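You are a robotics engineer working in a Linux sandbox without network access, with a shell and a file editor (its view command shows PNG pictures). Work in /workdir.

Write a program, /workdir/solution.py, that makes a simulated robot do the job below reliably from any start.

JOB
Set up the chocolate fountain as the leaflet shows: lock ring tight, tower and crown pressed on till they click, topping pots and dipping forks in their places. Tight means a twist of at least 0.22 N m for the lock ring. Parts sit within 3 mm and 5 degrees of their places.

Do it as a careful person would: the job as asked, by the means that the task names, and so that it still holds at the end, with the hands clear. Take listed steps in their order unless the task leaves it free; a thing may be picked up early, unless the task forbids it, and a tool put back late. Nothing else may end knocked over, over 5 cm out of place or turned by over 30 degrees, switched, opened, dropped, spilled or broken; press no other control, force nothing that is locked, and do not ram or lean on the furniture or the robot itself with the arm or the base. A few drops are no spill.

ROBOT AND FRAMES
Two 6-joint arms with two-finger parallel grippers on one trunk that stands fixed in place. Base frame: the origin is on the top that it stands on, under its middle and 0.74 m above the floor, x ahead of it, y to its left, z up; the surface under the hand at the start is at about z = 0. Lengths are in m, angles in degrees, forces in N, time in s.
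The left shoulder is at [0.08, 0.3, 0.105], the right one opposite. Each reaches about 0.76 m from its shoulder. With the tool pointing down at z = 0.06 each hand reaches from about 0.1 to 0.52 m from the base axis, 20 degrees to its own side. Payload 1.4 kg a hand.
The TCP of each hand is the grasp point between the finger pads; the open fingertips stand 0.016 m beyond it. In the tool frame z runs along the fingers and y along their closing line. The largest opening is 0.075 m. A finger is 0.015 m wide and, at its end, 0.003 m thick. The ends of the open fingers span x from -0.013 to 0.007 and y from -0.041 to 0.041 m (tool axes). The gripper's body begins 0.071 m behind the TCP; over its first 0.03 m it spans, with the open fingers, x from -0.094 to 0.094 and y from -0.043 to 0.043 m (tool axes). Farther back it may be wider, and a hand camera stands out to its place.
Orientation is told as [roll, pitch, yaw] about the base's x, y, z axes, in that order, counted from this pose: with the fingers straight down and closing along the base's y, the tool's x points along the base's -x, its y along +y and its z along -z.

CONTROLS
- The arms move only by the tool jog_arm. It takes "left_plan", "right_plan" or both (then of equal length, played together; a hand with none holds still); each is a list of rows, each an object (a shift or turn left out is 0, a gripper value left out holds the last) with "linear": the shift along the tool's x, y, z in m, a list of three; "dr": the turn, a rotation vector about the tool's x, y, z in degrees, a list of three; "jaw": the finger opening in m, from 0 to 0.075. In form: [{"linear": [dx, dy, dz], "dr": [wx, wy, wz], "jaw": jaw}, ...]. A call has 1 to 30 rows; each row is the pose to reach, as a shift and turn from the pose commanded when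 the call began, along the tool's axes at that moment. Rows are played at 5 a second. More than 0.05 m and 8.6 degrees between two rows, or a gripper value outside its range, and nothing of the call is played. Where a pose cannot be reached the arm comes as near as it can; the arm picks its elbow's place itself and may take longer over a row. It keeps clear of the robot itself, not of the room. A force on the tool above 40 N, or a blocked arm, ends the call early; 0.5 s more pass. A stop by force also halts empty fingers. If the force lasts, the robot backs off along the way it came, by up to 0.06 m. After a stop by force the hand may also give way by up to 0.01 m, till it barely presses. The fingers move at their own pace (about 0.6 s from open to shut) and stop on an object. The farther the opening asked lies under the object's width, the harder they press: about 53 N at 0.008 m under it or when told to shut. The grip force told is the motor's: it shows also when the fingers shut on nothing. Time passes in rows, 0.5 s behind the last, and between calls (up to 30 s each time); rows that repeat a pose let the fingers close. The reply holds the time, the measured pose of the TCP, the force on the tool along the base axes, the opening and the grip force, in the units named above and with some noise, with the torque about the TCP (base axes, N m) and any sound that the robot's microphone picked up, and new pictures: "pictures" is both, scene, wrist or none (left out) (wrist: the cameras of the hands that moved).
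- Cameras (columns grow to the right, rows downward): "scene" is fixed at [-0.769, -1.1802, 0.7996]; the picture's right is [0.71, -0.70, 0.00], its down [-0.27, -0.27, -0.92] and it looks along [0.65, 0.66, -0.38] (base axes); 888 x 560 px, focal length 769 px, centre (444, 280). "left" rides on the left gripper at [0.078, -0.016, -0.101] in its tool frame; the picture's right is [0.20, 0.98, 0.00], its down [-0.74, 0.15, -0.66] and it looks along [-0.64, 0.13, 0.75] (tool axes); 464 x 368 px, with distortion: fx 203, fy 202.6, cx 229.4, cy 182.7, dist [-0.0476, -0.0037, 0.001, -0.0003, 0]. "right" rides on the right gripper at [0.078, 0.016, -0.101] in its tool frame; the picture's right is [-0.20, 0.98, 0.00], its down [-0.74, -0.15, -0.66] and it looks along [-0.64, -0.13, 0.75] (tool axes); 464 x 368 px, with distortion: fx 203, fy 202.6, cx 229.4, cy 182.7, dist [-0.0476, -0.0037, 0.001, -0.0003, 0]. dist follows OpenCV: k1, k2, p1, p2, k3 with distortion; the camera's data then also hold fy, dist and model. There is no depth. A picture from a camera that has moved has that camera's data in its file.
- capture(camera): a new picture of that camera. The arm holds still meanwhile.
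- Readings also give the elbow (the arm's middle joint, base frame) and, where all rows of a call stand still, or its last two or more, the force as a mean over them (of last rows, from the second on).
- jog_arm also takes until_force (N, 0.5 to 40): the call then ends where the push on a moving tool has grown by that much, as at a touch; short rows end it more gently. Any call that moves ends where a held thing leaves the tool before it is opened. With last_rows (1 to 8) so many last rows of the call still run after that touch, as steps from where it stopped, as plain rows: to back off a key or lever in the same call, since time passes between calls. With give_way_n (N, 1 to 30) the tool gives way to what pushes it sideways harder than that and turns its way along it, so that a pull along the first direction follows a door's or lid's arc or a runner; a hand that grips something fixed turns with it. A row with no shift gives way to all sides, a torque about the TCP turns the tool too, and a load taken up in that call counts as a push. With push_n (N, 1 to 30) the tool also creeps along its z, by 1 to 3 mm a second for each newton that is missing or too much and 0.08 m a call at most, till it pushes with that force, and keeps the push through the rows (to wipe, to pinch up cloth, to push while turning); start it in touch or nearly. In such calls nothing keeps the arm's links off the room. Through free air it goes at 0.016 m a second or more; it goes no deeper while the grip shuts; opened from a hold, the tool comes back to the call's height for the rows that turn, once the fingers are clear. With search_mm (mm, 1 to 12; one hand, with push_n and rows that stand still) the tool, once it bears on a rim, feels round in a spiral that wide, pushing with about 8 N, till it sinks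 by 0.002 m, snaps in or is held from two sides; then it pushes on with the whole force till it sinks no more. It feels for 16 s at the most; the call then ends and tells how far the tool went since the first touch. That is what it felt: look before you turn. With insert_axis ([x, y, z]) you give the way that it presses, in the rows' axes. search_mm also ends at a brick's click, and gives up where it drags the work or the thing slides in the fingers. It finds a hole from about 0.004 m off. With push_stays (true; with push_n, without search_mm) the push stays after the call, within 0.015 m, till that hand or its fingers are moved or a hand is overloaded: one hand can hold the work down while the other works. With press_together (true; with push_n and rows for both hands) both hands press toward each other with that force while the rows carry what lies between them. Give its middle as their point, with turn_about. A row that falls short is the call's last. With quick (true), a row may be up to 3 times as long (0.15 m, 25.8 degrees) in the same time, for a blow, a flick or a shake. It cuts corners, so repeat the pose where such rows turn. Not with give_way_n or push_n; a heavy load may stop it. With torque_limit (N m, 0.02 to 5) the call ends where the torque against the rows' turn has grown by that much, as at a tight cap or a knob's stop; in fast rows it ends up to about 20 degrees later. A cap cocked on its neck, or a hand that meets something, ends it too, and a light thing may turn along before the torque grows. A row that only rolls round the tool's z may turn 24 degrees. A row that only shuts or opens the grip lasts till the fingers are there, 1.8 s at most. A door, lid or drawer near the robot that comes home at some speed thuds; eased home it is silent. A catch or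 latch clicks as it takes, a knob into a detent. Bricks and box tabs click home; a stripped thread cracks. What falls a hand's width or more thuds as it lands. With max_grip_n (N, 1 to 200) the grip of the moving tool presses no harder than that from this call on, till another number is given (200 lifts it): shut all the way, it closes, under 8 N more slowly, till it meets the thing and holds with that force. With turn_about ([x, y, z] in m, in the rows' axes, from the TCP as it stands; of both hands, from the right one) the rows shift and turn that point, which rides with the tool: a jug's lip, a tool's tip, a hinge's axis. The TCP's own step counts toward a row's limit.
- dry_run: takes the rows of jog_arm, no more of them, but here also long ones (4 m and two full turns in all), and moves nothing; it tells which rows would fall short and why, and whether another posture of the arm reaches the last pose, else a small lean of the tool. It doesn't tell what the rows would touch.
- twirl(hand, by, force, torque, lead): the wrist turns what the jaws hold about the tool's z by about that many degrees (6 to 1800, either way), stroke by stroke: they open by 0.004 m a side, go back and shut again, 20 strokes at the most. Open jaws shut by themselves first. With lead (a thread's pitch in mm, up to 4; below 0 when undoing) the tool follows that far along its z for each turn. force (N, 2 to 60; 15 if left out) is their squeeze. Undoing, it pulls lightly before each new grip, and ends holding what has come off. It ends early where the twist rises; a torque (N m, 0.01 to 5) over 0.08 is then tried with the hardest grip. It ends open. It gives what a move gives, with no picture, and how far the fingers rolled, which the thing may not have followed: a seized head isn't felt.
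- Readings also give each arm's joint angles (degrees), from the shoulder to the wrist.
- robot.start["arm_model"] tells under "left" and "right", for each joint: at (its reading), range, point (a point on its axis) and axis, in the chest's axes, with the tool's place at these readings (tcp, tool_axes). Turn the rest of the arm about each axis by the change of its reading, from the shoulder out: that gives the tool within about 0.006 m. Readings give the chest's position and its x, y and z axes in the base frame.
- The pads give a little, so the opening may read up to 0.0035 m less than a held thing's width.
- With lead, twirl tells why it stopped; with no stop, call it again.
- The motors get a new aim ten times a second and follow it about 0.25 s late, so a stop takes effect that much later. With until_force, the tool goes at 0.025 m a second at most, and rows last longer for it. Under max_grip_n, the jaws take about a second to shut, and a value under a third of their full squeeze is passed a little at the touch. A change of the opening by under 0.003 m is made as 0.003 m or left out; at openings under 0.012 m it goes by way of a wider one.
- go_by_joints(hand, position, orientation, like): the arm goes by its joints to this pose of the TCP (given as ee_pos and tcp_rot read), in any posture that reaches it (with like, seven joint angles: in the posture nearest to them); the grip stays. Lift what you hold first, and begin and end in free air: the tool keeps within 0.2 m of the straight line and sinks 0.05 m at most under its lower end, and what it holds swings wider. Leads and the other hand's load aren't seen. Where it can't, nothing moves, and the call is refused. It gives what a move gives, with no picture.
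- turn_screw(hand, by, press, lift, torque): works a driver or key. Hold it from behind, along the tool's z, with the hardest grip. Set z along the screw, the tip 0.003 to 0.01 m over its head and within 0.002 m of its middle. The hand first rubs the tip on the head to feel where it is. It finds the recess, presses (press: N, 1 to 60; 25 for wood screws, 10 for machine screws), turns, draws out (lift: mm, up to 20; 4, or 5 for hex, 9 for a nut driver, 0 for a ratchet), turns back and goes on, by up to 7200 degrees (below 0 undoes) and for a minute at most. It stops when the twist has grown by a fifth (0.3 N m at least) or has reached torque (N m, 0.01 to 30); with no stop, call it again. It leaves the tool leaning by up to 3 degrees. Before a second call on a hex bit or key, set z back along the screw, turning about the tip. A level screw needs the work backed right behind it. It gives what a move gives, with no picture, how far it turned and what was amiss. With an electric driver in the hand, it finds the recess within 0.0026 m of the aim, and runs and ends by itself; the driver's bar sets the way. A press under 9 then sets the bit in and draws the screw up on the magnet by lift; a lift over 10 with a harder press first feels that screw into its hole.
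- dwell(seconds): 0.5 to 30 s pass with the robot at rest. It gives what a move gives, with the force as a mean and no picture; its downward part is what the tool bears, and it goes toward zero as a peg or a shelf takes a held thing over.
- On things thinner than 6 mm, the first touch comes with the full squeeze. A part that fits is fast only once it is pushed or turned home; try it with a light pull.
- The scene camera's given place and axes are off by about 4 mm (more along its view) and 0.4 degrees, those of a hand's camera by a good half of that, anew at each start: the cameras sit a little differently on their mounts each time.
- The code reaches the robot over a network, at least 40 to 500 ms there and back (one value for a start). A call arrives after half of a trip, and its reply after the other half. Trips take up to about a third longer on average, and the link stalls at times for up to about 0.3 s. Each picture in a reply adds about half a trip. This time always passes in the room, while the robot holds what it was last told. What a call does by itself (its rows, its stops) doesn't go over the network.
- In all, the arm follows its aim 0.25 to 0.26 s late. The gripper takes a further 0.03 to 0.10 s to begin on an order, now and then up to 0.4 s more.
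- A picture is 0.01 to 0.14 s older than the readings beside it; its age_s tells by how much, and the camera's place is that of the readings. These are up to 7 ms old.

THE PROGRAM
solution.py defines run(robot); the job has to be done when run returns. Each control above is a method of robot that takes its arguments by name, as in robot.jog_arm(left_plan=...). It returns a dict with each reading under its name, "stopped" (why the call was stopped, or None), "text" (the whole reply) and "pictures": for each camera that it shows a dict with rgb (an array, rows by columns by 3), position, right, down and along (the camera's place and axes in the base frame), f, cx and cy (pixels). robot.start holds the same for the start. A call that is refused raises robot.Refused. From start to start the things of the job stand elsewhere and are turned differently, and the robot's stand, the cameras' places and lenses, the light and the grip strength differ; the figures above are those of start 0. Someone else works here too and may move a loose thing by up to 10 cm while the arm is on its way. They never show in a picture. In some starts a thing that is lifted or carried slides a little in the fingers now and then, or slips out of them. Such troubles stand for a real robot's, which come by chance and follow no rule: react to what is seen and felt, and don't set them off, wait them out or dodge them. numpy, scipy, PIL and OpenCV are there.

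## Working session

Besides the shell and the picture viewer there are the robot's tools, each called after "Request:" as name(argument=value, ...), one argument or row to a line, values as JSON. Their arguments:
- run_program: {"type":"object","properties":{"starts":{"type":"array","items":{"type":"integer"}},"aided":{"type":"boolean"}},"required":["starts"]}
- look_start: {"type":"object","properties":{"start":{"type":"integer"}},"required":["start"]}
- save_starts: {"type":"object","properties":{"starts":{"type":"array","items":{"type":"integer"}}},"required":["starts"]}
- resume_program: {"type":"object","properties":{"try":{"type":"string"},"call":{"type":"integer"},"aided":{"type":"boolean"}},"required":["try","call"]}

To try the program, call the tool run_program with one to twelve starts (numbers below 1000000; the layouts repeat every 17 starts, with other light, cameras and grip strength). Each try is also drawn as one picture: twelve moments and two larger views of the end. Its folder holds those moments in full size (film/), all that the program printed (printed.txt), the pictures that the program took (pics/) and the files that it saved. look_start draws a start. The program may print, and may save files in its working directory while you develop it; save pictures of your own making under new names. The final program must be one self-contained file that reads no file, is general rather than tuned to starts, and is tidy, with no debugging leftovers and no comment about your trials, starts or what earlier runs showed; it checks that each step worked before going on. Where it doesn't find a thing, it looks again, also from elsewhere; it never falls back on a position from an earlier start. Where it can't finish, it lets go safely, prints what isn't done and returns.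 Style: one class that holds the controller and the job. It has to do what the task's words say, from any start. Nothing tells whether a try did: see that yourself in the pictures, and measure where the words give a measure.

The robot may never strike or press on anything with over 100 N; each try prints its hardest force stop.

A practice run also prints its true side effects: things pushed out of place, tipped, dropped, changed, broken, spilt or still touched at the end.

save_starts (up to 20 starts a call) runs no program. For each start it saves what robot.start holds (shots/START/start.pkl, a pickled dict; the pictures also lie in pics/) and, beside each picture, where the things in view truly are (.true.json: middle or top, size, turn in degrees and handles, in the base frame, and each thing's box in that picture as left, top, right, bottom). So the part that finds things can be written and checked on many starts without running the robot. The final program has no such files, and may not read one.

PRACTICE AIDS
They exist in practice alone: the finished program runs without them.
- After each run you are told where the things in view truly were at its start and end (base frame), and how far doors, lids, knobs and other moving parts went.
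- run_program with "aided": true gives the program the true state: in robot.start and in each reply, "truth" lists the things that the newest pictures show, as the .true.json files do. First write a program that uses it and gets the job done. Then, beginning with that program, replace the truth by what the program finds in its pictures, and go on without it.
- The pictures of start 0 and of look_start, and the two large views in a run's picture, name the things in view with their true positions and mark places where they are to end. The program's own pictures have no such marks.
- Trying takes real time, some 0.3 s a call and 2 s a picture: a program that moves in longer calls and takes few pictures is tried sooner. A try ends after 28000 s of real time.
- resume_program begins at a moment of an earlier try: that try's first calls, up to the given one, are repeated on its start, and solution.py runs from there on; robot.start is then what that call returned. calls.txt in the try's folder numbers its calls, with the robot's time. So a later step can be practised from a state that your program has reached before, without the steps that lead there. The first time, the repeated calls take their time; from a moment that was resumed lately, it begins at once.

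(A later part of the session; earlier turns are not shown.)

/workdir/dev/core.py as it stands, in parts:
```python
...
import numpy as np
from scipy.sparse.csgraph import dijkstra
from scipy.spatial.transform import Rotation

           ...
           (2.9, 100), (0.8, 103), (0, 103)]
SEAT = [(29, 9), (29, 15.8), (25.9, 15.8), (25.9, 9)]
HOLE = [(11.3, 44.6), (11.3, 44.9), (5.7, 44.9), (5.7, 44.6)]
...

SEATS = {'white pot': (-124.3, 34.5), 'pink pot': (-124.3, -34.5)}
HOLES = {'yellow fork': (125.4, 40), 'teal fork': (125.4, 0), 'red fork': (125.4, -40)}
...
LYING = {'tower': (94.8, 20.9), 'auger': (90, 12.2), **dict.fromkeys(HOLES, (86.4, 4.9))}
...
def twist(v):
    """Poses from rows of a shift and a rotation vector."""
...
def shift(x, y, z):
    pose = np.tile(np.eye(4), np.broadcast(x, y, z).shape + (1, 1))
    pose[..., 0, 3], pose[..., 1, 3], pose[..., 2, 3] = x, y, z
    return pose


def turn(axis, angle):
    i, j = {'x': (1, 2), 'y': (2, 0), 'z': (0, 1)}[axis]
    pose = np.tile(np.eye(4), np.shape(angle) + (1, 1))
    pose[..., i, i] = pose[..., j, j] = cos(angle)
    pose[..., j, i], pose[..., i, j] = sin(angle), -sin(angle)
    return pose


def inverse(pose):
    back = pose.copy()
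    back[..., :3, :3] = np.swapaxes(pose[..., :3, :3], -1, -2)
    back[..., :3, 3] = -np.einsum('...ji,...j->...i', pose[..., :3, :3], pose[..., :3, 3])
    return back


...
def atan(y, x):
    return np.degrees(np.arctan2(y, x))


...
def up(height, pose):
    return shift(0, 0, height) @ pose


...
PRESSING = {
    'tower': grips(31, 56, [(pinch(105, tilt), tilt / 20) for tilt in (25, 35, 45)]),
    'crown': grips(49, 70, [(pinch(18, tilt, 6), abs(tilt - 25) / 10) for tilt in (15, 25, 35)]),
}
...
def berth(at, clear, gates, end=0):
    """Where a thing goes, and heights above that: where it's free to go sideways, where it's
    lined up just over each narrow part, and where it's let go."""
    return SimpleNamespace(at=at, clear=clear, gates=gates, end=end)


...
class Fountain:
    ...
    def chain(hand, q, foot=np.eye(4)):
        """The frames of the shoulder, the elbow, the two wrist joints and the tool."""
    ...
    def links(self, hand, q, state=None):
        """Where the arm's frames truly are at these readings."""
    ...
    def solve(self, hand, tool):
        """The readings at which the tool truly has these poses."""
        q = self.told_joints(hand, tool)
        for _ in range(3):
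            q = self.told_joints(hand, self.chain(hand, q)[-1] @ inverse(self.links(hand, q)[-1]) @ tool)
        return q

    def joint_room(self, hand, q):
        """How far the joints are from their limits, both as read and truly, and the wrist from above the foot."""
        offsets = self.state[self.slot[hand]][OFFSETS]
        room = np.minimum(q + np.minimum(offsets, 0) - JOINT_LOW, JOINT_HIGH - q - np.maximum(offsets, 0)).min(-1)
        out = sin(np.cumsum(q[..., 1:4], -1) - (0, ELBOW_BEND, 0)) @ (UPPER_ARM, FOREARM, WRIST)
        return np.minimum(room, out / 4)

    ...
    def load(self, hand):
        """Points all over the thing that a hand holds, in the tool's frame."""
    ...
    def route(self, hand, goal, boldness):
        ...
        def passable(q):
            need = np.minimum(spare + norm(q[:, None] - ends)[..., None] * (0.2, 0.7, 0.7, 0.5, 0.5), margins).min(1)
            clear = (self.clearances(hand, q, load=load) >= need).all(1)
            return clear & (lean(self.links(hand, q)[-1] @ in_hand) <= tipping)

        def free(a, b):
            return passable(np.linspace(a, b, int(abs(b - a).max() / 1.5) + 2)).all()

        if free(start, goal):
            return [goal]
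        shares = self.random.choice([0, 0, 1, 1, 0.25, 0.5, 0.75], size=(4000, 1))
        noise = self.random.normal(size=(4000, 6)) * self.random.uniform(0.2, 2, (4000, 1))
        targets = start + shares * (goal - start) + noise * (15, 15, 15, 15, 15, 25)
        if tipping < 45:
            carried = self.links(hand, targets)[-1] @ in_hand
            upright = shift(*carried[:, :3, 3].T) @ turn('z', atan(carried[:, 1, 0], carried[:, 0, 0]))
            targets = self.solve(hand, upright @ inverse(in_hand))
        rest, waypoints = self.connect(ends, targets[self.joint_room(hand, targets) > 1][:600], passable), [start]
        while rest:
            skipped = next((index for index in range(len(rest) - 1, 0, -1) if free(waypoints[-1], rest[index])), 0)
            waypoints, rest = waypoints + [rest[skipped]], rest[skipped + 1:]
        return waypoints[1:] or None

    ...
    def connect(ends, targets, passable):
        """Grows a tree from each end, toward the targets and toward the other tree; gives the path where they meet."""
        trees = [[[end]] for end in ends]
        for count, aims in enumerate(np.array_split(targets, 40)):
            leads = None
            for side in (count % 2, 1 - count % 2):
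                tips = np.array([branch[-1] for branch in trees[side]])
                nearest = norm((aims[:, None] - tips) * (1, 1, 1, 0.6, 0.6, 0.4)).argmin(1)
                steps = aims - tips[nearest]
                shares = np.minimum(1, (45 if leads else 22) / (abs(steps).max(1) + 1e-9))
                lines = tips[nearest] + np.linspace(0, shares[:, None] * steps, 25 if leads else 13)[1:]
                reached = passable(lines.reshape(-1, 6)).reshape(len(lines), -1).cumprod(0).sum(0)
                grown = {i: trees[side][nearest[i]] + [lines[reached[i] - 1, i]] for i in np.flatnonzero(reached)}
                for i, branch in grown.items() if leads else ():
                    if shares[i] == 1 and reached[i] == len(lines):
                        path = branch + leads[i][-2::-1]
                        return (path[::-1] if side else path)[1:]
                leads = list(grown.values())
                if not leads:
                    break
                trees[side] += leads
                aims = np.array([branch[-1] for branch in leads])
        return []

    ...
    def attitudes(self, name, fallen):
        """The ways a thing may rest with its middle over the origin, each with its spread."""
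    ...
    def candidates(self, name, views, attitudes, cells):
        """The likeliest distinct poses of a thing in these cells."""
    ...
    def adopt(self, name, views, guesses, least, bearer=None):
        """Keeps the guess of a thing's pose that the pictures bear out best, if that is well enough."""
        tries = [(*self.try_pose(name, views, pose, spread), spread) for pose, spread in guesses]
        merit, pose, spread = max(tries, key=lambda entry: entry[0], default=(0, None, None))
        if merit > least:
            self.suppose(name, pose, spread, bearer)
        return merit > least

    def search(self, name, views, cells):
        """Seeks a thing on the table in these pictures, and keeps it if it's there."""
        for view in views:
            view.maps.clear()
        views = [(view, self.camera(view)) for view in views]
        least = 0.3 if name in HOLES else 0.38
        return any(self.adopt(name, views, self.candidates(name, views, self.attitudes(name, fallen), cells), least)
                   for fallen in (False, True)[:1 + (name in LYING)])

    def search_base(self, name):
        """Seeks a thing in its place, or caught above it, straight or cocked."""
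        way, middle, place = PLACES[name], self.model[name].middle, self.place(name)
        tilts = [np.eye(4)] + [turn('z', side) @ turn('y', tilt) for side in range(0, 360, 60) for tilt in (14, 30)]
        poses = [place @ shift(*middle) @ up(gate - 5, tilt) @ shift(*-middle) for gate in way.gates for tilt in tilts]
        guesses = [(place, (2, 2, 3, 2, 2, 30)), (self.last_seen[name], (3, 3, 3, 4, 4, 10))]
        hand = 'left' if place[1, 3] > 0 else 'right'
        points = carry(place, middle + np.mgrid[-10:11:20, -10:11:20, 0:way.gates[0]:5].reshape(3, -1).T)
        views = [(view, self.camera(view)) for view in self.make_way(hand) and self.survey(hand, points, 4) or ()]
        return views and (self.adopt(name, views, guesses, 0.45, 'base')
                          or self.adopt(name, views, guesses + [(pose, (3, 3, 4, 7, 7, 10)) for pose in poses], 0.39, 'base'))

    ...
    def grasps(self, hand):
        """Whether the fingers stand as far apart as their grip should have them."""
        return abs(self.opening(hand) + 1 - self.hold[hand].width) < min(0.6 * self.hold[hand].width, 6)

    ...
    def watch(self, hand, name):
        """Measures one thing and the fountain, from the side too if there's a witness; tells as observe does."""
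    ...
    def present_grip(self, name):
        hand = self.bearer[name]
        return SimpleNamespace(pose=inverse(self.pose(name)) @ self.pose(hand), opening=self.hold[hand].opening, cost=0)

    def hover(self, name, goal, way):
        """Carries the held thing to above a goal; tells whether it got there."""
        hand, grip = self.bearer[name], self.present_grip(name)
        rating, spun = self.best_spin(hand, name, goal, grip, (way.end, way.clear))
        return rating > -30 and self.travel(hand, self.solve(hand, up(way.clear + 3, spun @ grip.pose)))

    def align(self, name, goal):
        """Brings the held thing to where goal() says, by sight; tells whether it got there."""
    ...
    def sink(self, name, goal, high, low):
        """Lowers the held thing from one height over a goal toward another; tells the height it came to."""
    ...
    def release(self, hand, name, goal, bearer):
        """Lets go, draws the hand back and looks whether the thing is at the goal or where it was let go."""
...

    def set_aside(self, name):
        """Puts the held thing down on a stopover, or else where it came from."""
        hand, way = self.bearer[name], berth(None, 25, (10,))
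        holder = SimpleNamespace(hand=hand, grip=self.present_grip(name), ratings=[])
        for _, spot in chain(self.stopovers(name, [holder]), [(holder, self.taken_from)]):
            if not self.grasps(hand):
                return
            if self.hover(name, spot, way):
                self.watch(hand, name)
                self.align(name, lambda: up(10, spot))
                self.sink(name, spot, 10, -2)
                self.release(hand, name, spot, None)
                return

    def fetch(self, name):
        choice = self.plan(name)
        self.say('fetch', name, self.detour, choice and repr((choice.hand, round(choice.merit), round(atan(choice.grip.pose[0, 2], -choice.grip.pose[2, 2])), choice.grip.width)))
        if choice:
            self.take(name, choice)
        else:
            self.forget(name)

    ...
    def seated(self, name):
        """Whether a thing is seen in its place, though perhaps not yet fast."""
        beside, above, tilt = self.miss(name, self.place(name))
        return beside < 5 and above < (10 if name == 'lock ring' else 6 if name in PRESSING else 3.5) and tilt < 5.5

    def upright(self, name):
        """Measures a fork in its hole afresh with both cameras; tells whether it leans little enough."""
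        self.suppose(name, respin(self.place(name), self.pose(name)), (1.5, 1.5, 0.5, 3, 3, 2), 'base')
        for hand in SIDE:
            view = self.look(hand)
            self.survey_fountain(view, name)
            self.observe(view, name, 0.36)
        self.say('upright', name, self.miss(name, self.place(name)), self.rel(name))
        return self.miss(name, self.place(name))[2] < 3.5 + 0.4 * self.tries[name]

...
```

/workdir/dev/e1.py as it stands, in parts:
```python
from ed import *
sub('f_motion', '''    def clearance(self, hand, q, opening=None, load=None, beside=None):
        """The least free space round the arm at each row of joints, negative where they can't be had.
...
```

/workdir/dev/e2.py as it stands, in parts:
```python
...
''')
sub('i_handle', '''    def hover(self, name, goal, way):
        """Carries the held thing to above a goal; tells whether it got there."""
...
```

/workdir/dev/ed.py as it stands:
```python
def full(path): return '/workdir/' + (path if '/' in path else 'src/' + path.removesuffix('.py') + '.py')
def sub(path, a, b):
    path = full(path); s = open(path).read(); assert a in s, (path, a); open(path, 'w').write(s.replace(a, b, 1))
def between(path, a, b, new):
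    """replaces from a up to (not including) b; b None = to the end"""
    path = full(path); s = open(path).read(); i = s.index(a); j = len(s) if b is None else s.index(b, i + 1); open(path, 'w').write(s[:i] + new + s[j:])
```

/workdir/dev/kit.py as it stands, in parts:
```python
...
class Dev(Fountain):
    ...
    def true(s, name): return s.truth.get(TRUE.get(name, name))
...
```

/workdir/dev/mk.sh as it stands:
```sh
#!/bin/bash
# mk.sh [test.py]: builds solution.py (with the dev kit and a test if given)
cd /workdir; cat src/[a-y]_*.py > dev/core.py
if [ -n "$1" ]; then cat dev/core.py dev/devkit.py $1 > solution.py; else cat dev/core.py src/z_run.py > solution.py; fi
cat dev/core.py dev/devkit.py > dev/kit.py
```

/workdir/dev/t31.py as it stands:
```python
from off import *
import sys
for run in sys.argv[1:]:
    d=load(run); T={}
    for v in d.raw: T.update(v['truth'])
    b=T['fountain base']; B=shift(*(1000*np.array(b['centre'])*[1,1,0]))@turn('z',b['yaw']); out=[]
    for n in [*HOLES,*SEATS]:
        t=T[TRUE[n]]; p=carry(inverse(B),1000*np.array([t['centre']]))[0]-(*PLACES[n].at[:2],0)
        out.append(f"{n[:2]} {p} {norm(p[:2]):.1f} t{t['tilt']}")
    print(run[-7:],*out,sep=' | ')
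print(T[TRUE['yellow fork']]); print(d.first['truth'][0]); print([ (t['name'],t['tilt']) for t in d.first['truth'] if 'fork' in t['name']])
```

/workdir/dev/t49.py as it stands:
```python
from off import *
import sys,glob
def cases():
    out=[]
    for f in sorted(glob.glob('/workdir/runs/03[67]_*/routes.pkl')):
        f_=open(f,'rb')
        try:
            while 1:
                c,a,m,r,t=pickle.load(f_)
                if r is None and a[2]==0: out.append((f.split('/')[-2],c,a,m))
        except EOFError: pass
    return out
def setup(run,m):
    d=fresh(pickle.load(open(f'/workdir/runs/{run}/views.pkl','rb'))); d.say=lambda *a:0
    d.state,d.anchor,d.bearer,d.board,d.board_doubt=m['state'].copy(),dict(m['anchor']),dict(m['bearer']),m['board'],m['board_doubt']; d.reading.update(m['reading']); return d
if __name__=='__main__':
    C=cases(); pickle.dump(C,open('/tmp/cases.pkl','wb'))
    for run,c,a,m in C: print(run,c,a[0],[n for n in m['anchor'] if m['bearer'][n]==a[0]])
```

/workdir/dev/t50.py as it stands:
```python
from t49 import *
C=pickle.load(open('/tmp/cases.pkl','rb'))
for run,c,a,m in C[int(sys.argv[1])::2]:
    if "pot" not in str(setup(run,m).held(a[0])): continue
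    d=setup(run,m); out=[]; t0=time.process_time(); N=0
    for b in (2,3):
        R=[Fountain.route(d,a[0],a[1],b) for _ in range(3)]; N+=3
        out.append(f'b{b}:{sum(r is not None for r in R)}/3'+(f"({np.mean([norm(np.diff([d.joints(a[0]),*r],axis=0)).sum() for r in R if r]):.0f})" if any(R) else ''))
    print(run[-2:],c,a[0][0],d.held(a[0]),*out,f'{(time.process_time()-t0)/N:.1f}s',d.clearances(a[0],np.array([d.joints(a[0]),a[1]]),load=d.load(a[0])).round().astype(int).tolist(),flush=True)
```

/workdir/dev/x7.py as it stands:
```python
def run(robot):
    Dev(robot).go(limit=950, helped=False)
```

```bash
cd /workdir/dev; python t31.py 037_start{80..91} 036_start{68..79} 2>&1 | cut -c1-200 | head -24; cat /workdir/runs/037_start80/printed.txt; ls /workdir/shots/0 /workdir/shots/0/pics; python - <<'E'
import json
for f in ['/workdir/shots/0/pics/000_scene.true.json']:
    try:
        T=json.load(open(f)); 
        for t in (T if isinstance(T,list) else T.get('things',T)): print(t)
    except Exception as e: print(e)
E
```

```text
start80 | ye [-1.4 -2.  74. ] 2.4 t2 | te [-2.4 -1.  74. ] 2.6 t2 | re [-3.4 -1.  74. ] 3.5 t4 | wh [ 1.3 -0.5 34. ] 1.4 t0 | pi [ 1.3  0.5 34. ] 1.4 t0
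start81 | ye [-1.5  3.6 74. ] 3.8 t3 | te [-1.   3.3 74. ] 3.5 t2 | re [ 0.6  2.3 74. ] 2.4 t0 | wh [ 1.5 -1.2 34. ] 1.9 t0 | pi [ 2.1 -0.3 34. ] 2.2 t0
start82 | ye [-1.2 -0.  74. ] 1.2 t0 | te [-2.9 -1.5 74. ] 3.3 t3 | re [-1.9 -1.3 74. ] 2.3 t3 | wh [ 1.7 -1.2 34. ] 2.1 t0 | pi [ 3.1 -0.7 34. ] 3.2 t0
start83 | ye [-2.4  1.8 74. ] 3.0 t3 | te [-0.9  0.5 74. ] 1.1 t0 | re [-1.9  1.8 74. ] 2.7 t2 | wh [ 1.4 -0.3 34. ] 1.5 t0 | pi [ 1.2 -0.2 34. ] 1.2 t0
start84 | ye [ 0.3 -1.7 74. ] 1.7 t3 | te [ 1.5  0.6 74. ] 1.6 t2 | re [-0.2  0.8 74. ] 0.9 t0 | wh [ 1.9  0.5 34. ] 1.9 t0 | pi [ 1.3  0.5 34. ] 1.4 t0
start85 | ye [-1.8 -2.7 74. ] 3.3 t2 | te [-2.4 -3.3 74. ] 4.0 t3 | re [ 1.2  0.4 74. ] 1.2 t3 | wh [ 2.2  0.1 34. ] 2.2 t0 | pi [ 1.9  0.7 34. ] 2.0 t0
start86 | ye [ 2.3  0.8 74. ] 2.4 t3 | te [-1.9  1.1 74. ] 2.2 t3 | re [-2.7  0.3 74. ] 2.7 t3 | wh [ 2.3 -0.8 34. ] 2.4 t0 | pi [ 2.6  1.7 34. ] 3.1 t0
start87 | ye [-3.9 -1.5 73. ] 4.2 t5 | te [-3.2 -2.1 74. ] 3.9 t4 | re [-3.4 -1.6 74. ] 3.8 t4 | wh [ 1.9 -1.9 34. ] 2.7 t0 | pi [ 2.3 -0.8 34. ] 2.4 t0
start88 | ye [ 1.3 -1.6 74. ] 2.0 t3 | te [ 0.7 -1.6 74. ] 1.8 t2 | re [-3.   1.2 74. ] 3.2 t3 | wh [ 2.   0.3 34. ] 2.0 t0 | pi [ 1.4  0.2 34. ] 1.4 t0
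start89 | ye [-2.4 -2.  74. ] 3.1 t3 | te [-2.4 -1.  74. ] 2.6 t3 | re [-1.4  0.  74. ] 1.4 t1 | wh [ 2.3  0.5 34. ] 2.4 t0 | pi [ 2.3  0.5 34. ] 2.4 t0
start90 | ye [-1.4 -1.  74. ] 1.7 t0 | te [-2.4 -1.  74. ] 2.6 t2 | re [-2.4 -2.  74. ] 3.1 t3 | wh [ 2.3  0.5 34. ] 2.4 t0 | pi [ 1.3  0.5 34. ] 1.4 t0
start91 | ye [-2.4 -1.  74. ] 2.6 t3 | te [-0.4 -1.  74. ] 1.1 t0 | re [-2.4  2.  74. ] 3.1 t2 | wh [ 2.3  0.5 34. ] 2.4 t0 | pi [ 2.3  0.5 34. ] 2.4 t0
start68 | ye [-1.8 -2.7 74. ] 3.3 t3 | te [-1.4 -3.  74. ] 3.3 t3 | re [-1.5 -1.3 74. ] 2.0 t0 | wh [ 1.2 -0.2 34. ] 1.2 t0 | pi [ 1.9  0.7 34. ] 2.0 t0
start69 | ye [-0.5  1.2 74. ] 1.2 t0 | te [ 1.4 -2.5 74. ] 2.9 t5 | re [-2.7 -2.5 73. ] 3.7 t5 | wh [ 1.7 -1.2 34. ] 2.1 t0 | pi [ 1.9  0.1 34. ] 1.9 t0
start70 | ye [-1.9 -1.8 74. ] 2.7 t2 | te [-2.2 -2.3 74. ] 3.2 t3 | re [-1.4 -1.9 74. ] 2.4 t3 | wh [ 3.  -1.1 34. ] 3.2 t0 | pi [ 1.3 -0.7 34. ] 1.5 t0
start71 | ye [ 2.2  1.5 74. ] 2.7 t3 | te [ 1.6  1.4 73. ] 2.2 t5 | re [ 2.1 -0.6 74. ] 2.2 t4 | wh [ 2.   0.3 34. ] 2.0 t0 | pi [ 2.4  0.2 34. ] 2.4 t0
start72 | ye [234.6 167.   66. ] 288.0 t0 | te [192.6 207.   66. ] 282.7 t0 | re [276.6 247.   66. ] 370.8 t0 | wh [-221.7  113.5   24. ] 249.1 t0 | pi [-132.7  288.5   21. ] 317.6 t14
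start73 | ye [-1.4 -2.  74. ] 2.4 t2 | te [-2.4 -2.  74. ] 3.1 t3 | re [-2.4 -1.  74. ] 2.6 t3 | wh [ 1.3  0.5 34. ] 1.4 t0 | pi [ 2.3  0.5 34. ] 2.4 t0
start74 | ye [-2.4 -2.  74. ] 3.1 t3 | te [-3.4 -1.  74. ] 3.5 t3 | re [-2.4 -2.  74. ] 3.1 t2 | wh [ 1.3  0.5 34. ] 1.4 t0 | pi [ 2.3  0.5 34. ] 2.4 t0
start75 | ye [ 2. -2. 74.] 2.8 t4 | te [-1.5 -1.2 74. ] 1.9 t2 | re [-2.1  2.5 73. ] 3.3 t5 | wh [ 1.8  0.3 34. ] 1.8 t0 | pi [ 2.4  0.3 34. ] 2.5 t0
start76 | ye [-1.4 -2.  74. ] 2.4 t2 | te [-2.4 -1.  74. ] 2.6 t2 | re [ 0.6 -2.  74. ] 2.1 t3 | wh [ 1.3 -0.5 34. ] 1.4 t0 | pi [ 1.3  0.5 34. ] 1.4 t0
start77 | ye [-2.4 -2.  74. ] 3.1 t3 | te [-2.4 -2.  74. ] 3.1 t2 | re [-2.4 -2.  74. ] 3.1 t4 | wh [ 1.3 -1.5 34. ] 2.0 t0 | pi [ 1.3 -0.5 34. ] 1.4 t0
start78 | ye [-2.8  1.9 74. ] 3.4 t2 | te [-2.   2.5 74. ] 3.2 t2 | re [-1.9  1.9 74. ] 2.7 t3 | wh [ 1.5 -0.3 34. ] 1.5 t0 | pi [ 1.3  0.6 34. ] 1.5 t0
start79 | ye [-3.1 -1.3 74. ] 3.4 t3 | te [-3.4 -1.5 73. ] 3.7 t5 | re [-1.7 -1.3 74. ] 2.2 t2 | wh [ 1.6 -1.2 34. ] 2.0 t0 | pi [ 2.3 -1.1 34. ] 2.5 t0
The fountain is set up.
/workdir/shots/0:
pics
start.pkl

/workdir/shots/0/pics:
000_left.json
000_left.png
000_left.true.json
000_right.json
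000_right.png
000_right.true.json
000_scene.json
000_scene.png
000_scene.true.json
{'name': 'fountain base', 'centre': [0.227, 0.022, 0.06], 'size': [0.32, 0.144, 0.103], 'yaw': -105.0, 'tilt': 0, 'foot_top_z': [0.008, 0.111], 'box': [329, 300, 427, 379]}
{'name': 'fountain basin', 'centre': [0.277, 0.324, 0.023], 'size': [0.16, 0.16, 0.03], 'yaw': 47.0, 'tilt': 0, 'foot_top_z': [0.008, 0.038], 'box': [287, 275, 352, 308]}
{'name': 'auger', 'centre': [0.41, -0.105, 0.07], 'size': [0.024, 0.024, 0.124], 'yaw': -90.0, 'tilt': 0, 'foot_top_z': [0.008, 0.132], 'box': [474, 286, 485, 336]}
{'name': 'large tier', 'centre': [0.295, -0.225, 0.023], 'size': [0.116, 0.116, 0.029], 'yaw': -90.0, 'tilt': 0, 'foot_top_z': [0.008, 0.037], 'box': [461, 352, 511, 384]}
{'name': 'medium tier', 'centre': [0.34, -0.346, 0.022], 'size': [0.094, 0.094, 0.027], 'yaw': -90.0, 'tilt': 0, 'foot_top_z': [0.008, 0.035], 'box': [519, 366, 566, 395]}
{'name': 'small tier', 'centre': [0.405, -0.267, 0.021], 'size': [0.072, 0.072, 0.025], 'yaw': -90.0, 'tilt': 0, 'foot_top_z': [0.008, 0.033], 'box': [516, 345, 549, 367]}
{'name': 'pink topping pot', 'centre': [0.483, 0.308, 0.024], 'size': [0.047, 0.047, 0.032], 'yaw': -54.0, 'tilt': 0, 'foot_top_z': [0.008, 0.04], 'box': [377, 264, 394, 281]}
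{'name': 'white topping pot', 'centre': [0.523, 0.441, 0.022], 'size': [0.047, 0.047, 0.032], 'yaw': 40.0, 'tilt': 18, 'foot_top_z': [-0.004, 0.048], 'box': [357, 250, 375, 265]}
{'name': 'red dipping fork', 'centre': [0.482, -0.372, 0.066], 'size': [0.012, 0.012, 0.105], 'yaw': -90.0, 'tilt': 0, 'foot_top_z': [0.013, 0.118], 'box': [593, 316, 600, 352]}
{'name': 'teal dipping fork', 'centre': [0.482, -0.288, 0.066], 'size': [0.012, 0.012, 0.105], 'yaw': -90.0, 'tilt': 0, 'foot_top_z': [0.013, 0.118], 'box': [562, 319, 567, 340]}
{'name': 'yellow dipping fork', 'centre': [0.482, -0.33, 0.066], 'size': [0.012, 0.012, 0.105], 'yaw': -90.0, 'tilt': 0, 'foot_top_z': [0.013, 0.118], 'box': [577, 310, 584, 346]}
{'name': 'lock ring', 'centre': [0.47, 0.173, 0.019], 'size': [0.047, 0.047, 0.022], 'yaw': -101.0, 'tilt': 0, 'foot_top_z': [0.008, 0.03], 'box': [407, 284, 425, 297]}
{'name': 'fountain tower', 'centre': [0.458, -0.152, 0.029], 'size': [0.046, 0.046, 0.12], 'yaw': 97.0, 'tilt': 95, 'foot_top_z': [0.001, 0.057], 'box': [483, 315, 536, 342]}
{'name': 'fountain crown', 'centre': [0.438, 0.049, 0.019], 'size': [0.05, 0.05, 0.021], 'yaw': 37.0, 'tilt': 0, 'foot_top_z': [0.008, 0.029], 'box': [431, 299, 440, 314]}
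{'name': 'fork holder', 'centre': [0.482, -0.33, 0.023], 'size': [0.04, 0.12, 0.03], 'yaw': 0.0, 'tilt': 0, 'foot_top_z': [0.008, 0.038], 'box': [550, 333, 607, 369]}
{'name': 'pink t-shirt', 'centre': [0.316, -0.529, 0.032], 'corners': [[0.216, -0.6, 0.004], [0.265, -0.63, 0.004], [0.433, -0.482, 0.008], [0.36, -0.43, 0.002]], 'top_z': 0.111, 'own_corners': [[0.32, -0.608, 0.001], [0.312, -0.536, 0.001], [0.414, -0.48, 0.001], [0.239, -0.584, 0.001]], 'lies_open': 0.2, 'neck': [0.338, -0.445, 0.005], 'box': [567, 372, 661, 463]}
```

```bash
cd /workdir; for r in runs/037_start{80..91}; do echo $r; sed 's/  */ /g' $r/dev.txt | grep -E "upright" | awk '{printf "%s %s %s | ", $1,$3,$0 ~ /old/ ? "old" : ""; for(i=1;i<=NF;i++) if($i=="lean") printf "est %s ", $(i+1); printf "true %s\n", ($NF=="(old)" ? $(NF-1) : $NF)}' | tr '\n' ';'; echo; done
```

```text
runs/037_start80
[567] yellow  | est 4.1 true 2;[606] yellow  | est 2.8 true 3;[646] teal  | est 2.3 true 3;[684] red  | est 3.6 true 4;[686] yellow  | est 1.7 true 2;[688] teal  | est 2.2 true 2;[690] red  | est 3.4 true 4;[692] yellow  | est 2.9 true 2;[694] teal  | est 2.3 true 2;[696] red  | est 1.6 true 4;
runs/037_start81
[588] yellow  | est 2.7 true 3;[621] teal  | est 1.6 true 2;[653] red  | est 0.1 true 0;[655] yellow  | est 3.8 true 3;[657] teal  | est 1.7 true 2;[659] red  | est 0.2 true 0;[661] yellow  | est 3.6 true 3;[663] teal  | est 1.6 true 2;[665] red  | est 0.3 true 0;
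runs/037_start82
[511] yellow  | est 0.4 true 1;[549] teal  | est 3.2 true 3;[580] red  | est 4.1 true 4;[613] red  | est 3.5 true 3;[615] yellow  | est 0.8 true 0;[617] teal  | est 2.2 true 3;[619] red  | est 3.5 true 3;[621] yellow  | est 0.8 true 0;[623] teal  | est 3.4 true 3;[625] red  | est 3.5 true 3;
runs/037_start83
[556] yellow  | est 2.9 true 3;[595] teal  | est 0.2 true 0;[638] red  | est 2.0 true 2;[640] yellow  | est 3.3 true 3;[642] teal  | est 0.6 true 0;[644] red  | est 2.1 true 2;[646] yellow  | est 3.0 true 3;[648] teal  | est 0.4 true 0;[650] red  | est 2.0 true 2;
runs/037_start84
[790] yellow  | est 2.4 true 5;[824] teal  | est 1.7 true 2;[886] red  | est 2.0 true 1;[919] yellow  | est 3.5 true 3;[921] teal  | est 2.5 true 2;[923] red  | est 0.6 true 0;[925] yellow  | est 3.1 true 3;[927] teal  | est 2.3 true 2;[929] red  | est 0.6 true 0;
runs/037_start85
[540] yellow  | est 4.6 true 4;[573] yellow  | est 3.5 true 2;[608] teal  | est 3.6 true 4;[646] red  | est 2.8 true 3;[648] yellow  | est 1.8 true 2;[650] teal  | est 4.3 true 4;[691] teal  | est 2.9 true 3;[693] red  | est 2.7 true 3;[695] yellow  | est 3.0 true 2;[697] teal  | est 2.8 true 3;[699] red  | est 2.7 true 3;
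runs/037_start86
[565] yellow  | est 2.9 true 3;[606] teal  | est 4.3 true 4;[647] teal  | est 1.7 true 3;[680] red  | est 2.5 true 3;[682] yellow  | est 3.4 true 3;[684] teal  | est 2.5 true 3;[686] red  | est 2.3 true 3;[688] yellow  | est 3.7 true 3;[690] teal  | est 2.3 true 3;[692] red  | est 2.1 true 3;
runs/037_start87
[534] yellow  | est 4.7 true 4;[567] yellow  | est 2.9 true 4;[600] teal  | est 5.0 true 5;[631] teal  | est 4.3 true 4;[666] teal  | est 1.3 true 4;[703] red  | est 4.1 true 4;[740] red  | est 3.8 true 4;[742] yellow  | est 2.8 true 5;[744] teal  | est 4.1 true 4;[746] red  | est 3.5 true 4;[748] yellow  | est 3.1 true 5;[750] teal  | est 4.0 true 4;[752] red  | est 3.7 true 4;
runs/037_start88
[567] yellow  | est 2.8 true 3;[608] teal  | est 0.7 true 2;[653] red  | est 3.2 true 3;[655] yellow  | est 2.9 true 3;[657] teal  | est 0.9 true 2;[659] red  | est 3.2 true 3;[661] yellow  | est 4.4 true 3;[695] yellow  | est 4.8 true 5;[733] yellow  | est 3.3 true 3;[735] teal  | est 1.9 true 2;[737] red  | est 2.2 true 3;
runs/037_start89
[557] yellow  | est 2.4 true 3;[588] teal  | est 3.2 true 3;[621] red  | est 1.6 true 1;[623] yellow  | est 2.5 true 3;[625] teal  | est 3.7 true 3;[627] red  | est 1.8 true 1;[629] yellow  | est 2.9 true 3;[631] teal  | est 3.8 true 3;[633] red  | est 2.0 true 1;
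runs/037_start90
[486] yellow  | est 4.1 true 2;[531] yellow  | est 2.0 true 2;[572] teal  | est 2.0 true 2;[605] red  | est 3.9 true 3;[607] yellow  | est 0.6 true 0;[609] teal  | est 1.9 true 2;[611] red  | est 3.3 true 3;[613] yellow  | est 0.6 true 0;[615] teal  | est 1.7 true 2;[617] red  | est 3.1 true 3;
runs/037_start91
[498] yellow  | est 2.8 true 3;[532] teal  | est 0.5 true 0;[565] red  | est 4.2 true 3;[598] red  | est 2.4 true 2;[600] yellow  | est 2.2 true 3;[602] teal  | est 0.5 true 0;[604] red  | est 1.9 true 2;[606] yellow  | est 2.4 true 3;[608] teal  | est 0.5 true 0;[610] red  | est 2.0 true 2;
```

```bash
cd /workdir; sed 's/  */ /g' runs/037_start87/dev.txt | sed -n '/INSTALL pink pot/,$p' | cut -c1-170
```

```text
[489] INSTALL pink pot True [-53.4 117.4 34. ] lean 0.0 true [-54 115 34] 0
[489] CK pink pot t=1005 wall 3119 cpu 373 rss 271 free 1166
[489] fetch yellow fork False ('right', 23, 15, 12)
[501] gap 11.1 12 [-0.3 -0.4 0.5 -0. 0.2 0.1]
[506] post left 0.5 [ 29.2 26.5 75. 58.4 40.4 -27.2]
[513] align 2.9 -1.2 1.4 [ 58.4 -119. 108.8] lean 1.4 true [ 58 -118 109] 3
[518] align 2.6 0.4 1.3 [ 59.1 -116.1 110.4] lean 1.3 true [ 59 -116 111] 1
[522] align 1.2 0.2 1.2 [ 58.8 -117.2 110.2] lean 1.2 true [ 58 -118 111] 2
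[525] sink 26 [ 2.4 26.3 0.5] [-0.5, -0.2, 1.1] [ 60.3 -115.5 99.2] lean 0.5 true [ 60 -116 100] 3
[528] prop [ 3.7 -0.3 1.5] [0.6, 0.0, 1.8] [ 59.1 -113.7 72.7] lean 1.6 true [ 58 -114 73] 4
[532] released [0.78, 0.78]
[534] upright yellow fork [1.7 0.2 4.6] [ 59.4 -115. 73. ] lean 4.7 true [ 59 -114 74] 4
[534] fetch yellow fork False ('right', 23, 15, 12)
[542] gap 11.1 12 [ 0.6 -0.3 0.4 -0. -0. -0.1]
[548] post left 0.7 [ 26.8 21.6 86.8 50.9 26.8 -43.9]
[555] align 1.0 -0.9 0.5 [ 59. -116.9 109. ] lean 0.4 true [ 59 -117 110] 2
[558] sink 26 [ 3.6 26.6 1.5] [-0.1, 0.1, -0.1] [ 60.3 -115.7 99.5] lean 1.5 true [ 60 -116 100] 2
[561] prop [4.6 0.9 2.2] [1.3, -0.3, 0.1] [ 58.2 -113.3 73.8] lean 2.2 true [ 58 -115 74] 4
[565] released [0.72, 0.68]
[567] upright yellow fork [ 0.7 -0.2 2.9] [ 57.5 -116.4 72.6] lean 2.9 true [ 58 -114 73] 4
[567] INSTALL yellow fork True [ 57.5 -116.4 72.6] lean 2.9 true [ 58 -114 73] 4
[567] CK yellow fork t=1179 wall 3721 cpu 465 rss 271 free 1161
[567] fetch teal fork False ('right', 22, 15, 12)
[576] gap 11.1 12 [ 0.7 -0.7 -0.3 0.1 -0. 0.2]
[581] post left 0.7 [ 72.6 -27.9 112.1 55.5 95.4 66.1]
[588] align 0.9 -0.1 0.6 [ 20. -123.5 109.9] lean 0.6 true [ 20 -123 110] 2
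[591] sink 26 [ 2.2 23.3 1.2] [-0.5, 0.9, 0.5] [ 18.6 -124.1 96.2] lean 1.2 true [ 19 -123 96] 2
[594] l teal fork: NO 0.25 n13 s0 [ 16.9 -121.7 73.2] lean 2.0 true [ 18 -121 73] 4
[594] l teal fork: NO 0.35 n14 s0 [ 16.9 -121.7 73.2] lean 2.0 true [ 18 -121 73] 4
[594] prop [1.7 0.1 1.9] [0.2, 0.1, 1.4] [ 17.3 -122.1 73.1] lean 1.9 true [ 18 -121 73] 4
[598] released [0.78, 0.76]
[600] upright teal fork [ 1.4 -0. 4.9] [ 16.9 -122.1 72.7] lean 5.0 true [ 16 -121 73] 5
[600] fetch teal fork False ('right', 22, 15, 12)
[608] gap 11.1 12 [ 0.3 -0.1 -0.5 0.3 0. -0.1]
[614] post left 0.6 [ 68.2 -33.9 115.5 48.9 90.1 57.2]
[619] align 1.0 -0.6 0.4 [ 19.7 -124.6 109.4] lean 0.4 true [ 20 -124 109] 0
[622] sink 26 [ 1.7 24.3 0.5] [0.0, 0.1, 0.9] [ 19.2 -125.2 97.3] lean 0.5 true [ 20 -124 97] 1
[625] l teal fork: NO 0.19 n13 s0 [ 16.4 -121.4 73.5] lean 1.7 true [ 18 -122 74] 2
[625] l teal fork: NO 0.44 n13 s0 [ 16.4 -121.4 73.5] lean 1.7 true [ 18 -122 74] 2
[625] prop [1.4 0.5 1.8] [0.3, -1.3, 1.8] [ 17.4 -122.1 73.5] lean 1.8 true [ 18 -122 74] 2
[629] released [0.74, 0.7]
[631] upright teal fork [0.9 0.2 4.3] [ 21.6 -121.4 73. ] lean 4.3 true [ 21 -121 74] 4
[631] fetch teal fork False ('right', 22, 15, 12)
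[639] gap 11.1 12 [ 0.6 -0.4 0.7 -0. -0.2 0.1]
[645] post left 0.6 [118.3 -49.4 147.5 18. 156.8 83.8]
[650] align 1.4 -0.2 0.5 [ 18.8 -124. 109.7] lean 0.5 true [ 19 -124 110] 2
[654] align 0.2 0.3 0.2 [ 19.5 -124. 110.3] lean 0.2 true [ 20 -123 111] 3
[657] sink 26 [ 1.3 24.4 0.2] [0.2, -1.3, 1.2] [ 18.4 -123.5 97.3] lean 0.2 true [ 19 -123 98] 2
[660] prop [2.3 0.1 1.5] [0.0, -0.8, 2.2] [ 17.2 -121.1 73. ] lean 1.5 true [ 17 -121 73] 4
[664] released [0.75, 0.73]
[666] upright teal fork [ 0.8 -0.2 1.2] [ 19.6 -122.7 72.7] lean 1.3 true [ 17 -121 74] 4
[666] INSTALL teal fork True [ 19.6 -122.7 72.7] lean 1.3 true [ 17 -121 74] 4
[666] CK teal fork t=1390 wall 4366 cpu 561 rss 271 free 2529
[666] fetch red fork False ('right', 22, 15, 12)
[676] gap 11.1 12 [-1.1 -0.9 -1.8 0. -0.1 0.2]
[681] post left 0.1 [ 94.4 -35.3 128.3 47.4 126.2 71.2]
[687] align 1.3 -0.3 0.4 [ -20.5 -130.6 109.7] lean 0.4 true [ -21 -130 110] 2
[691] align 1.0 -0.6 0.5 [ -19.4 -130.7 109.4] lean 0.5 true [ -20 -130 110] 2
[694] sink 26 [ 0.3 24.1 0.4] [-0.4, -0.4, 0.6] [ -19.8 -129.6 97.1] lean 0.4 true [ -20 -129 97] 2
[697] prop [1.3 0.4 1.9] [0.6, 0.4, 1.5] [ -22. -128.7 73.3] lean 1.9 true [ -22 -128 74] 3
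[701] released [0.6, 0.61]
[703] upright red fork [ 0.8 -0. 4. ] [ -22.4 -128.5 72.8] lean 4.1 true [ -23 -128 74] 4
[703] fetch red fork False ('right', 22, 15, 12)
[711] gap 11.1 12 [ 0. -0.1 -0.3 0.5 0.2 -0.1]
[717] post left -0.1 [ 82.6 -51.6 144.9 20.6 98.4 54.6]
[723] align 1.9 0.1 0.4 [ -18.5 -131.1 110.1] lean 0.4 true [ -19 -130 110] 2
[728] align 0.5 0.1 0.3 [ -19.5 -130. 110. ] lean 0.3 true [ -20 -129 110] 1
[731] sink 26 [ 0.5 25.9 0.6] [0.9, -0.6, 0.5] [ -19.2 -129.8 98.9] lean 0.6 true [ -20 -129 99] 2
[734] prop [1.4 0.4 2.1] [0.8, 0.1, 2.2] [ -21.5 -127.7 73.3] lean 2.1 true [ -22 -127 73] 4
[738] released [0.76, 0.76]
[740] upright red fork [1.6 0.3 3.8] [ -21.4 -127.9 73.1] lean 3.8 true [ -22 -127 74] 4
[740] INSTALL red fork True [ -21.4 -127.9 73.1] lean 3.8 true [ -22 -127 74] 4
[740] CK red fork t=1532 wall 4643 cpu 619 rss 271 free 2951
[742] upright yellow fork [ 2. -0.1 2.8] [ 59.5 -116.9 72.8] lean 2.8 true [ 57 -114 73] 5
[742] INSTALL yellow fork True [ 59.5 -116.9 72.8] lean 2.8 true [ 57 -114 73] 5
[744] upright teal fork [1.6 0.4 4.1] [ 18.1 -122.3 73.2] lean 4.1 true [ 17 -121 74] 4
[744] INSTALL teal fork True [ 18.1 -122.3 73.2] lean 4.1 true [ 17 -121 74] 4
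[746] upright red fork [0.8 0.2 3.5] [ -21.2 -127.7 73.1] lean 3.5 true [ -22 -127 74] 4
[746] INSTALL red fork True [ -21.2 -127.7 73.1] lean 3.5 true [ -22 -127 74] 4
[748] upright yellow fork [ 2.3 -0.1 3.1] [ 59.4 -117. 72.7] lean 3.1 true [ 57 -114 73] 5
[748] INSTALL yellow fork True [ 59.4 -117. 72.7] lean 3.1 true [ 57 -114 73] 5
[750] upright teal fork [1.4 0.2 4. ] [ 18.2 -122.2 73.1] lean 4.0 true [ 17 -121 74] 4
[750] INSTALL teal fork True [ 18.2 -122.2 73.1] lean 4.0 true [ 17 -121 74] 4
[752] upright red fork [1. 0.3 3.7] [ -21. -127.8 73.1] lean 3.7 true [ -22 -127 74] 4
[752] INSTALL red fork True [ -21. -127.8 73.1] lean 3.7 true [ -22 -127 74] 4
[754] CK end t=1570 wall 4715 cpu 641 rss 271 free 2971
```

```bash
cd /workdir; sed 's/  */ /g' runs/037_start84/dev.txt | sed -n '/INSTALL pink pot/,/INSTALL yellow/p' | cut -c1-220; for r in runs/037_start{80..91}; do sed 's/  */ /g' $r/dev.txt | grep -E "SEARCH" | awk '{printf "%s%s:%s ", substr($3,1,3), "", ($4 ~ /[0-9]\//) ? $4 : $5}'; echo; done
```

```text
[729] INSTALL pink pot True [ 73.8 -105.8 34. ] lean 0.0 true [ 74 -104 34] 0
[729] CK pink pot t=1637 wall 4100 cpu 487 rss 379 free 1546
[729] fetch yellow fork False ('right', 22, 30, 12)
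[737] gap 11.0 12 [ 0.8 -0.2 1.3 -0.1 0. 0.1]
[739] NO ROUTE right 0 [-4. 13.7 86.3 48.2 90.8 1.5] [81.2 24.5 65.5 60.2 87.1 -1.1] [ 6.4 17.8]
[739] NO ROUTE right 1 [-4. 13.7 86.3 48.2 90.8 1.5] [81.2 24.5 65.5 60.2 87.1 -1.1] [ 6.4 17.8]
[739] NO ROUTE right 2 [-4. 13.7 86.3 48.2 90.8 1.5] [81.2 24.5 65.5 60.2 87.1 -1.1] [ 6.4 17.8]
[739] NO ROUTE right 3 [-4. 13.7 86.3 48.2 90.8 1.5] [81.2 24.5 65.5 60.2 87.1 -1.1] [ 6.4 17.8]
[745] align 1.4 11.8 1.6 [ 265.8 -370.7 87.1] lean 0.3 true [ 265 -364 90] 3
[749] align 12.6 -10.8 0.9 [ 277.1 -373.2 64.3] lean 1.1 true [ 274 -366 67] 10
[753] align 17.9 -5.9 3.1 [ 250.6 -367.7 69.7] lean 4.3 true [ 247 -362 72] 14
[755] sink -2 [14.5 0.1 2. ] [0.1, 0.1, 4.2] [ 252.9 -369.1 65.7] lean 3.3 true [ 249 -362 68] 13
[759] released [0.43, 0.62]
[759] fetch yellow fork False ('right', 22, 30, 12)
[766] gap 11.0 12 [-1.8 -0.1 -0.8 0.1 -0.4 -0.1]
[768] NO ROUTE right 0 [-4.2 6.8 95.3 44.1 90.3 1.9] [81.6 25. 64.1 61. 88.1 -1.3] [ 2.6 17.8]
[771] post left 0.2 [ 15.7 -5.3 114.8 67.5 51. -69.6]
[778] align 0.8 -1.6 0.7 [-79.5 104.4 108.4] lean 0.7 true [-80 103 110] 1
[781] sink 26 [ 2.5 24.8 0.4] [-0.2, -0.1, 0.6] [-80.5 102.1 97.8] lean 0.4 true [-81 101 100] 2
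[784] prop [2.8 3.2 2.1] [0.4, -0.3, 0.4] [-83. 103.1 76.1] lean 2.1 true [-82 103 78] 3
[788] released [0.72, 0.7]
[790] upright yellow fork [1.4 0.1 2.5] [-79. 105.4 73. ] lean 2.4 true [-82 101 73] 5
[790] INSTALL yellow fork True [-79. 105.4 73. ] lean 2.4 true [-82 101 73] 5
bas:69/10 aug:65/20 lar:59/23 med:68/22 sma:66/31 loc:96/20 pin:69/0 yel:65/0 tea:45/0 red:64/0 tow:65/36 cro:91/49 whi:0/63 tow:70/25 
bas:70/13 aug:73/23 lar:69/32 med:66/24 sma:64/32 loc:100/0 pin:67/0 yel:72/0 tea:67/0 red:73/0 tow:63/31 cro:84/48 whi:70/25 tow:75/32 
bas:75/7 aug:61/17 lar:61/24 med:64/28 sma:66/29 loc:84/0 pin:80/76 yel:64/0 tea:65/0 red:67/0 tow:62/31 cro:88/31 whi:56/24 tow:46/35 
bas:68/0 aug:71/22 lar:56/27 med:62/20 sma:60/31 loc:91/0 pin:79/0 yel:70/0 tea:62/0 red:71/0 tow:65/27 cro:95/52 whi:56/25 tow:68/29 
bas:78/0 aug:58/24 lar:54/24 med:47/24 sma:44/22 loc:86/21 pin:68/-0 yel:50/0 tea:52/0 red:60/0 tow:0/39 cro:72/24 whi:0/25 whi:0/27 whi:0/29 tow:0/39 tow:0/35 tow:67/32 whi:66/23 pin:69/0 red:48/0 
bas:78/6 aug:64/24 lar:63/27 med:66/27 sma:65/34 loc:90/16 pin:66/51 yel:67/0 tea:61/0 red:64/0 tow:67/31 cro:98/31 whi:58/27 lar:65/11 
bas:65/11 aug:73/21 lar:63/22 med:66/26 sma:64/27 loc:85/26 pin:69/0 yel:65/0 tea:54/0 red:63/0 tow:56/36 cro:84/50 whi:75/23 tow:61/38 
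bas:78/12 aug:63/23 lar:70/27 med:76/27 sma:63/33 loc:92/0 pin:68/0 yel:68/0 tea:62/0 red:72/0 tow:66/33 cro:83/48 whi:68/43 
bas:69/22 aug:78/24 lar:71/31 med:58/31 sma:62/36 loc:93/12 pin:72/0 yel:67/0 tea:65/0 red:62/0 tow:70/28 cro:93/46 whi:78/21 bas:67/0 
bas:75/23 aug:59/28 lar:76/33 med:74/29 sma:64/36 loc:81/12 pin:67/41 yel:68/0 tea:66/0 red:70/0 tow:63/38 cro:90/50 whi:64/28 loc:61/0 tow:73/29 
bas:71/8 aug:63/25 lar:63/27 med:58/26 sma:67/30 loc:95/13 pin:72/0 yel:69/0 tea:71/0 red:68/0 tow:71/36 cro:102/51 whi:73/25 
bas:68/0 aug:72/25 lar:47/30 med:61/19 sma:51/25 loc:91/16 pin:72/0 yel:49/0 tea:62/0 red:52/0 tow:54/32 cro:84/42 whi:72/23 
```

```bash
cd /workdir/dev; python - <<'E'
from ed import *
sub('a_head', "from scipy.sparse.csgraph import dijkstra\n", "")
sub('b_shapes', "SEAT = [(29, 9), (29, 15.8), (25.9, 15.8), (25.9, 9)]", "SEAT = [(29, 9), (29, 17), (25.9, 17), (25.9, 9)]")
sub('b_shapes', "(-124.3, 34.5), 'pink pot': (-124.3, -34.5)", "(-122.4, 34.2), 'pink pot': (-122.4, -34.2)")
between('f_motion', "        shares = self.random.choice([0, 0, 1, 1, 0.25", "        while rest:", '''        shares = self.random.choice([0, 0, 1, 1, 0.25, 0.5, 0.75], size=(12000, 1))
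        noise = self.random.normal(size=(12000, 6)) * self.random.uniform(0.2, 2, (12000, 1))
        targets = start + shares * (goal - start) + noise * (15, 15, 15, 15, 15, 25)
        if tipping < 45:
            carried = self.links(hand, targets)[-1] @ in_hand
            upright = shift(*carried[:, :3, 3].T) @ turn('z', atan(carried[:, 1, 0], carried[:, 0, 0]))
            tilts = twist(self.random.normal(size=targets.shape) * (0, 0, 0, 5, 5, 0))
            targets = self.solve(hand, upright @ tilts @ inverse(in_hand))
        targets = targets[self.joint_room(hand, targets) > 1][:2500]
        rest, waypoints = self.connect(ends, targets[passable(targets)][:500], passable), [start]
''')
sub('f_motion', "np.array_split(targets, 40)", "np.array_split(targets, len(targets) // 13 + 1)")
between('g_find', "        return any(self.adopt(name, views, self.candidates(", "    def search_base", '''        guesses = self.candidates(name, views, self.attitudes(name, False), cells)
        if name in LYING:
            if self.adopt(name, views, guesses, least + 0.14):
                return True
            guesses += self.candidates(name, views, self.attitudes(name, True), cells)
        return self.adopt(name, views, guesses, least)

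''')
between('i_handle', "    def set_aside", "    def fetch", '''    def set_aside(self, name):
        """Puts the held thing down on a stopover, or else back on the peg or in the holder that it came from."""
        hand = self.bearer[name]
        holder = SimpleNamespace(hand=hand, grip=self.present_grip(name), ratings=[])
        stopovers = ((spot, 10) for _, spot in self.stopovers(name, [holder]))
        for spot, gate in chain(stopovers, [(self.taken_from, 31)]):
            if not self.grasps(hand):
                return
            if self.hover(name, spot, berth(None, gate + 15, (gate,))):
                self.watch(hand, name)
                self.align(name, lambda: up(gate, spot))
                self.sink(name, spot, gate, -2)
                self.release(hand, name, spot, None)
                return

''')
between('j_job', "        return beside < 5 and above < (10", "    def upright", '''        highest, steepest = (10, 9) if name == 'lock ring' else (6, 5.5) if name in PRESSING else (3.5, 5.5)
        return beside < 5 and above < highest and tilt < steepest

''')
E
cd /workdir; dev/mk.sh dev/x7.py; cd dev; sed -i 's/    if "pot" not in str.*//; s/for b in (2,3)/for b in (0,2)/' t50.py; (timeout 550 python t50.py 0 > /tmp/o0 2>&1 & timeout 550 python t50.py 1 > /tmp/o1 2>&1; wait); cat /tmp/o0 /tmp/o1 | cut -c1-150
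```

```text
68 257 r None b0:3/3(173) b2:3/3(137) 1.1s [[38, 131, 13, 151, 263], [189, 198, 28, 482, 190]]
71 497 r yellow fork b0:3/3(156) b2:3/3(177) 2.8s [[10, 14, 33, 619, 361], [22, 216, 18, 184, 157]]
79 264 r None b0:1/3(198) b2:3/3(190) 2.1s [[16, 127, 12, 61, 187], [188, 198, 27, 478, 222]]
81 446 l white pot b0:0/3 b2:0/3 3.9s [[-7, 26, 33, 613, 121], [-7, 184, 16, 261, 80]]
81 508 l pink pot b0:3/3(96) b2:3/3(83) 2.3s [[-2, 50, 33, 624, 72], [-7, 135, 16, 345, 58]]
81 599 r teal fork b0:3/3(127) b2:3/3(117) 2.4s [[8, 12, 33, 619, 350], [22, 238, 18, 255, 165]]
83 491 l pink pot b0:2/3(164) b2:2/3(162) 4.1s [[-1, 31, 33, 614, 493], [-7, 185, 16, 155, 189]]
84 768 r yellow fork b0:3/3(164) b2:3/3(155) 2.1s [[3, 7, 31, 583, 397], [22, 200, 18, 110, 227]]
88 432 l white pot b0:0/3 b2:0/3 3.7s [[-3, 16, 33, 604, 103], [-7, 122, 16, 293, 79]]
88 539 r yellow fork b0:3/3(160) b2:3/3(177) 2.7s [[9, 13, 31, 620, 349], [22, 215, 18, 165, 150]]
69 455 l white pot b0:3/3(194) b2:0/3 5.0s [[-3, 40, 33, 417, 150], [-7, 222, 16, 74, 163]]
78 316 l large tier b0:3/3(139) b2:3/3(91) 1.8s [[-9, 94, 33, 289, 403], [184, 203, 33, 391, 90]]
81 288 r None b0:1/3(195) b2:3/3(189) 2.4s [[25, 111, 10, 173, 141], [190, 201, 28, 487, 196]]
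81 472 l white pot b0:1/3(224) b2:0/3 3.5s [[-3, 109, 33, 623, 82], [-7, 148, 16, 86, 135]]
81 558 r yellow fork b0:3/3(152) b2:3/3(134) 2.9s [[9, 13, 32, 619, 350], [22, 236, 18, 203, 76]]
83 262 r None b0:3/3(164) b2:3/3(155) 0.9s [[47, 106, 11, 95, 123], [192, 193, 26, 391, 182]]
84 739 r yellow fork b0:3/3(156) b2:3/3(141) 1.9s [[6, 10, 30, 604, 356], [22, 200, 18, 104, 236]]
86 483 l white pot b0:0/3 b2:0/3 4.7s [[-1, 66, 33, 545, 83], [-7, 231, 16, 63, 158]]
88 493 l pink pot b0:2/3(170) b2:3/3(205) 2.6s [[-4, 108, 33, 606, 115], [-7, 101, 16, 457, 55]]
90 252 r None b0:3/3(160) b2:3/3(140) 1.1s [[39, 130, 13, 221, 259], [190, 195, 28, 475, 193]]
```

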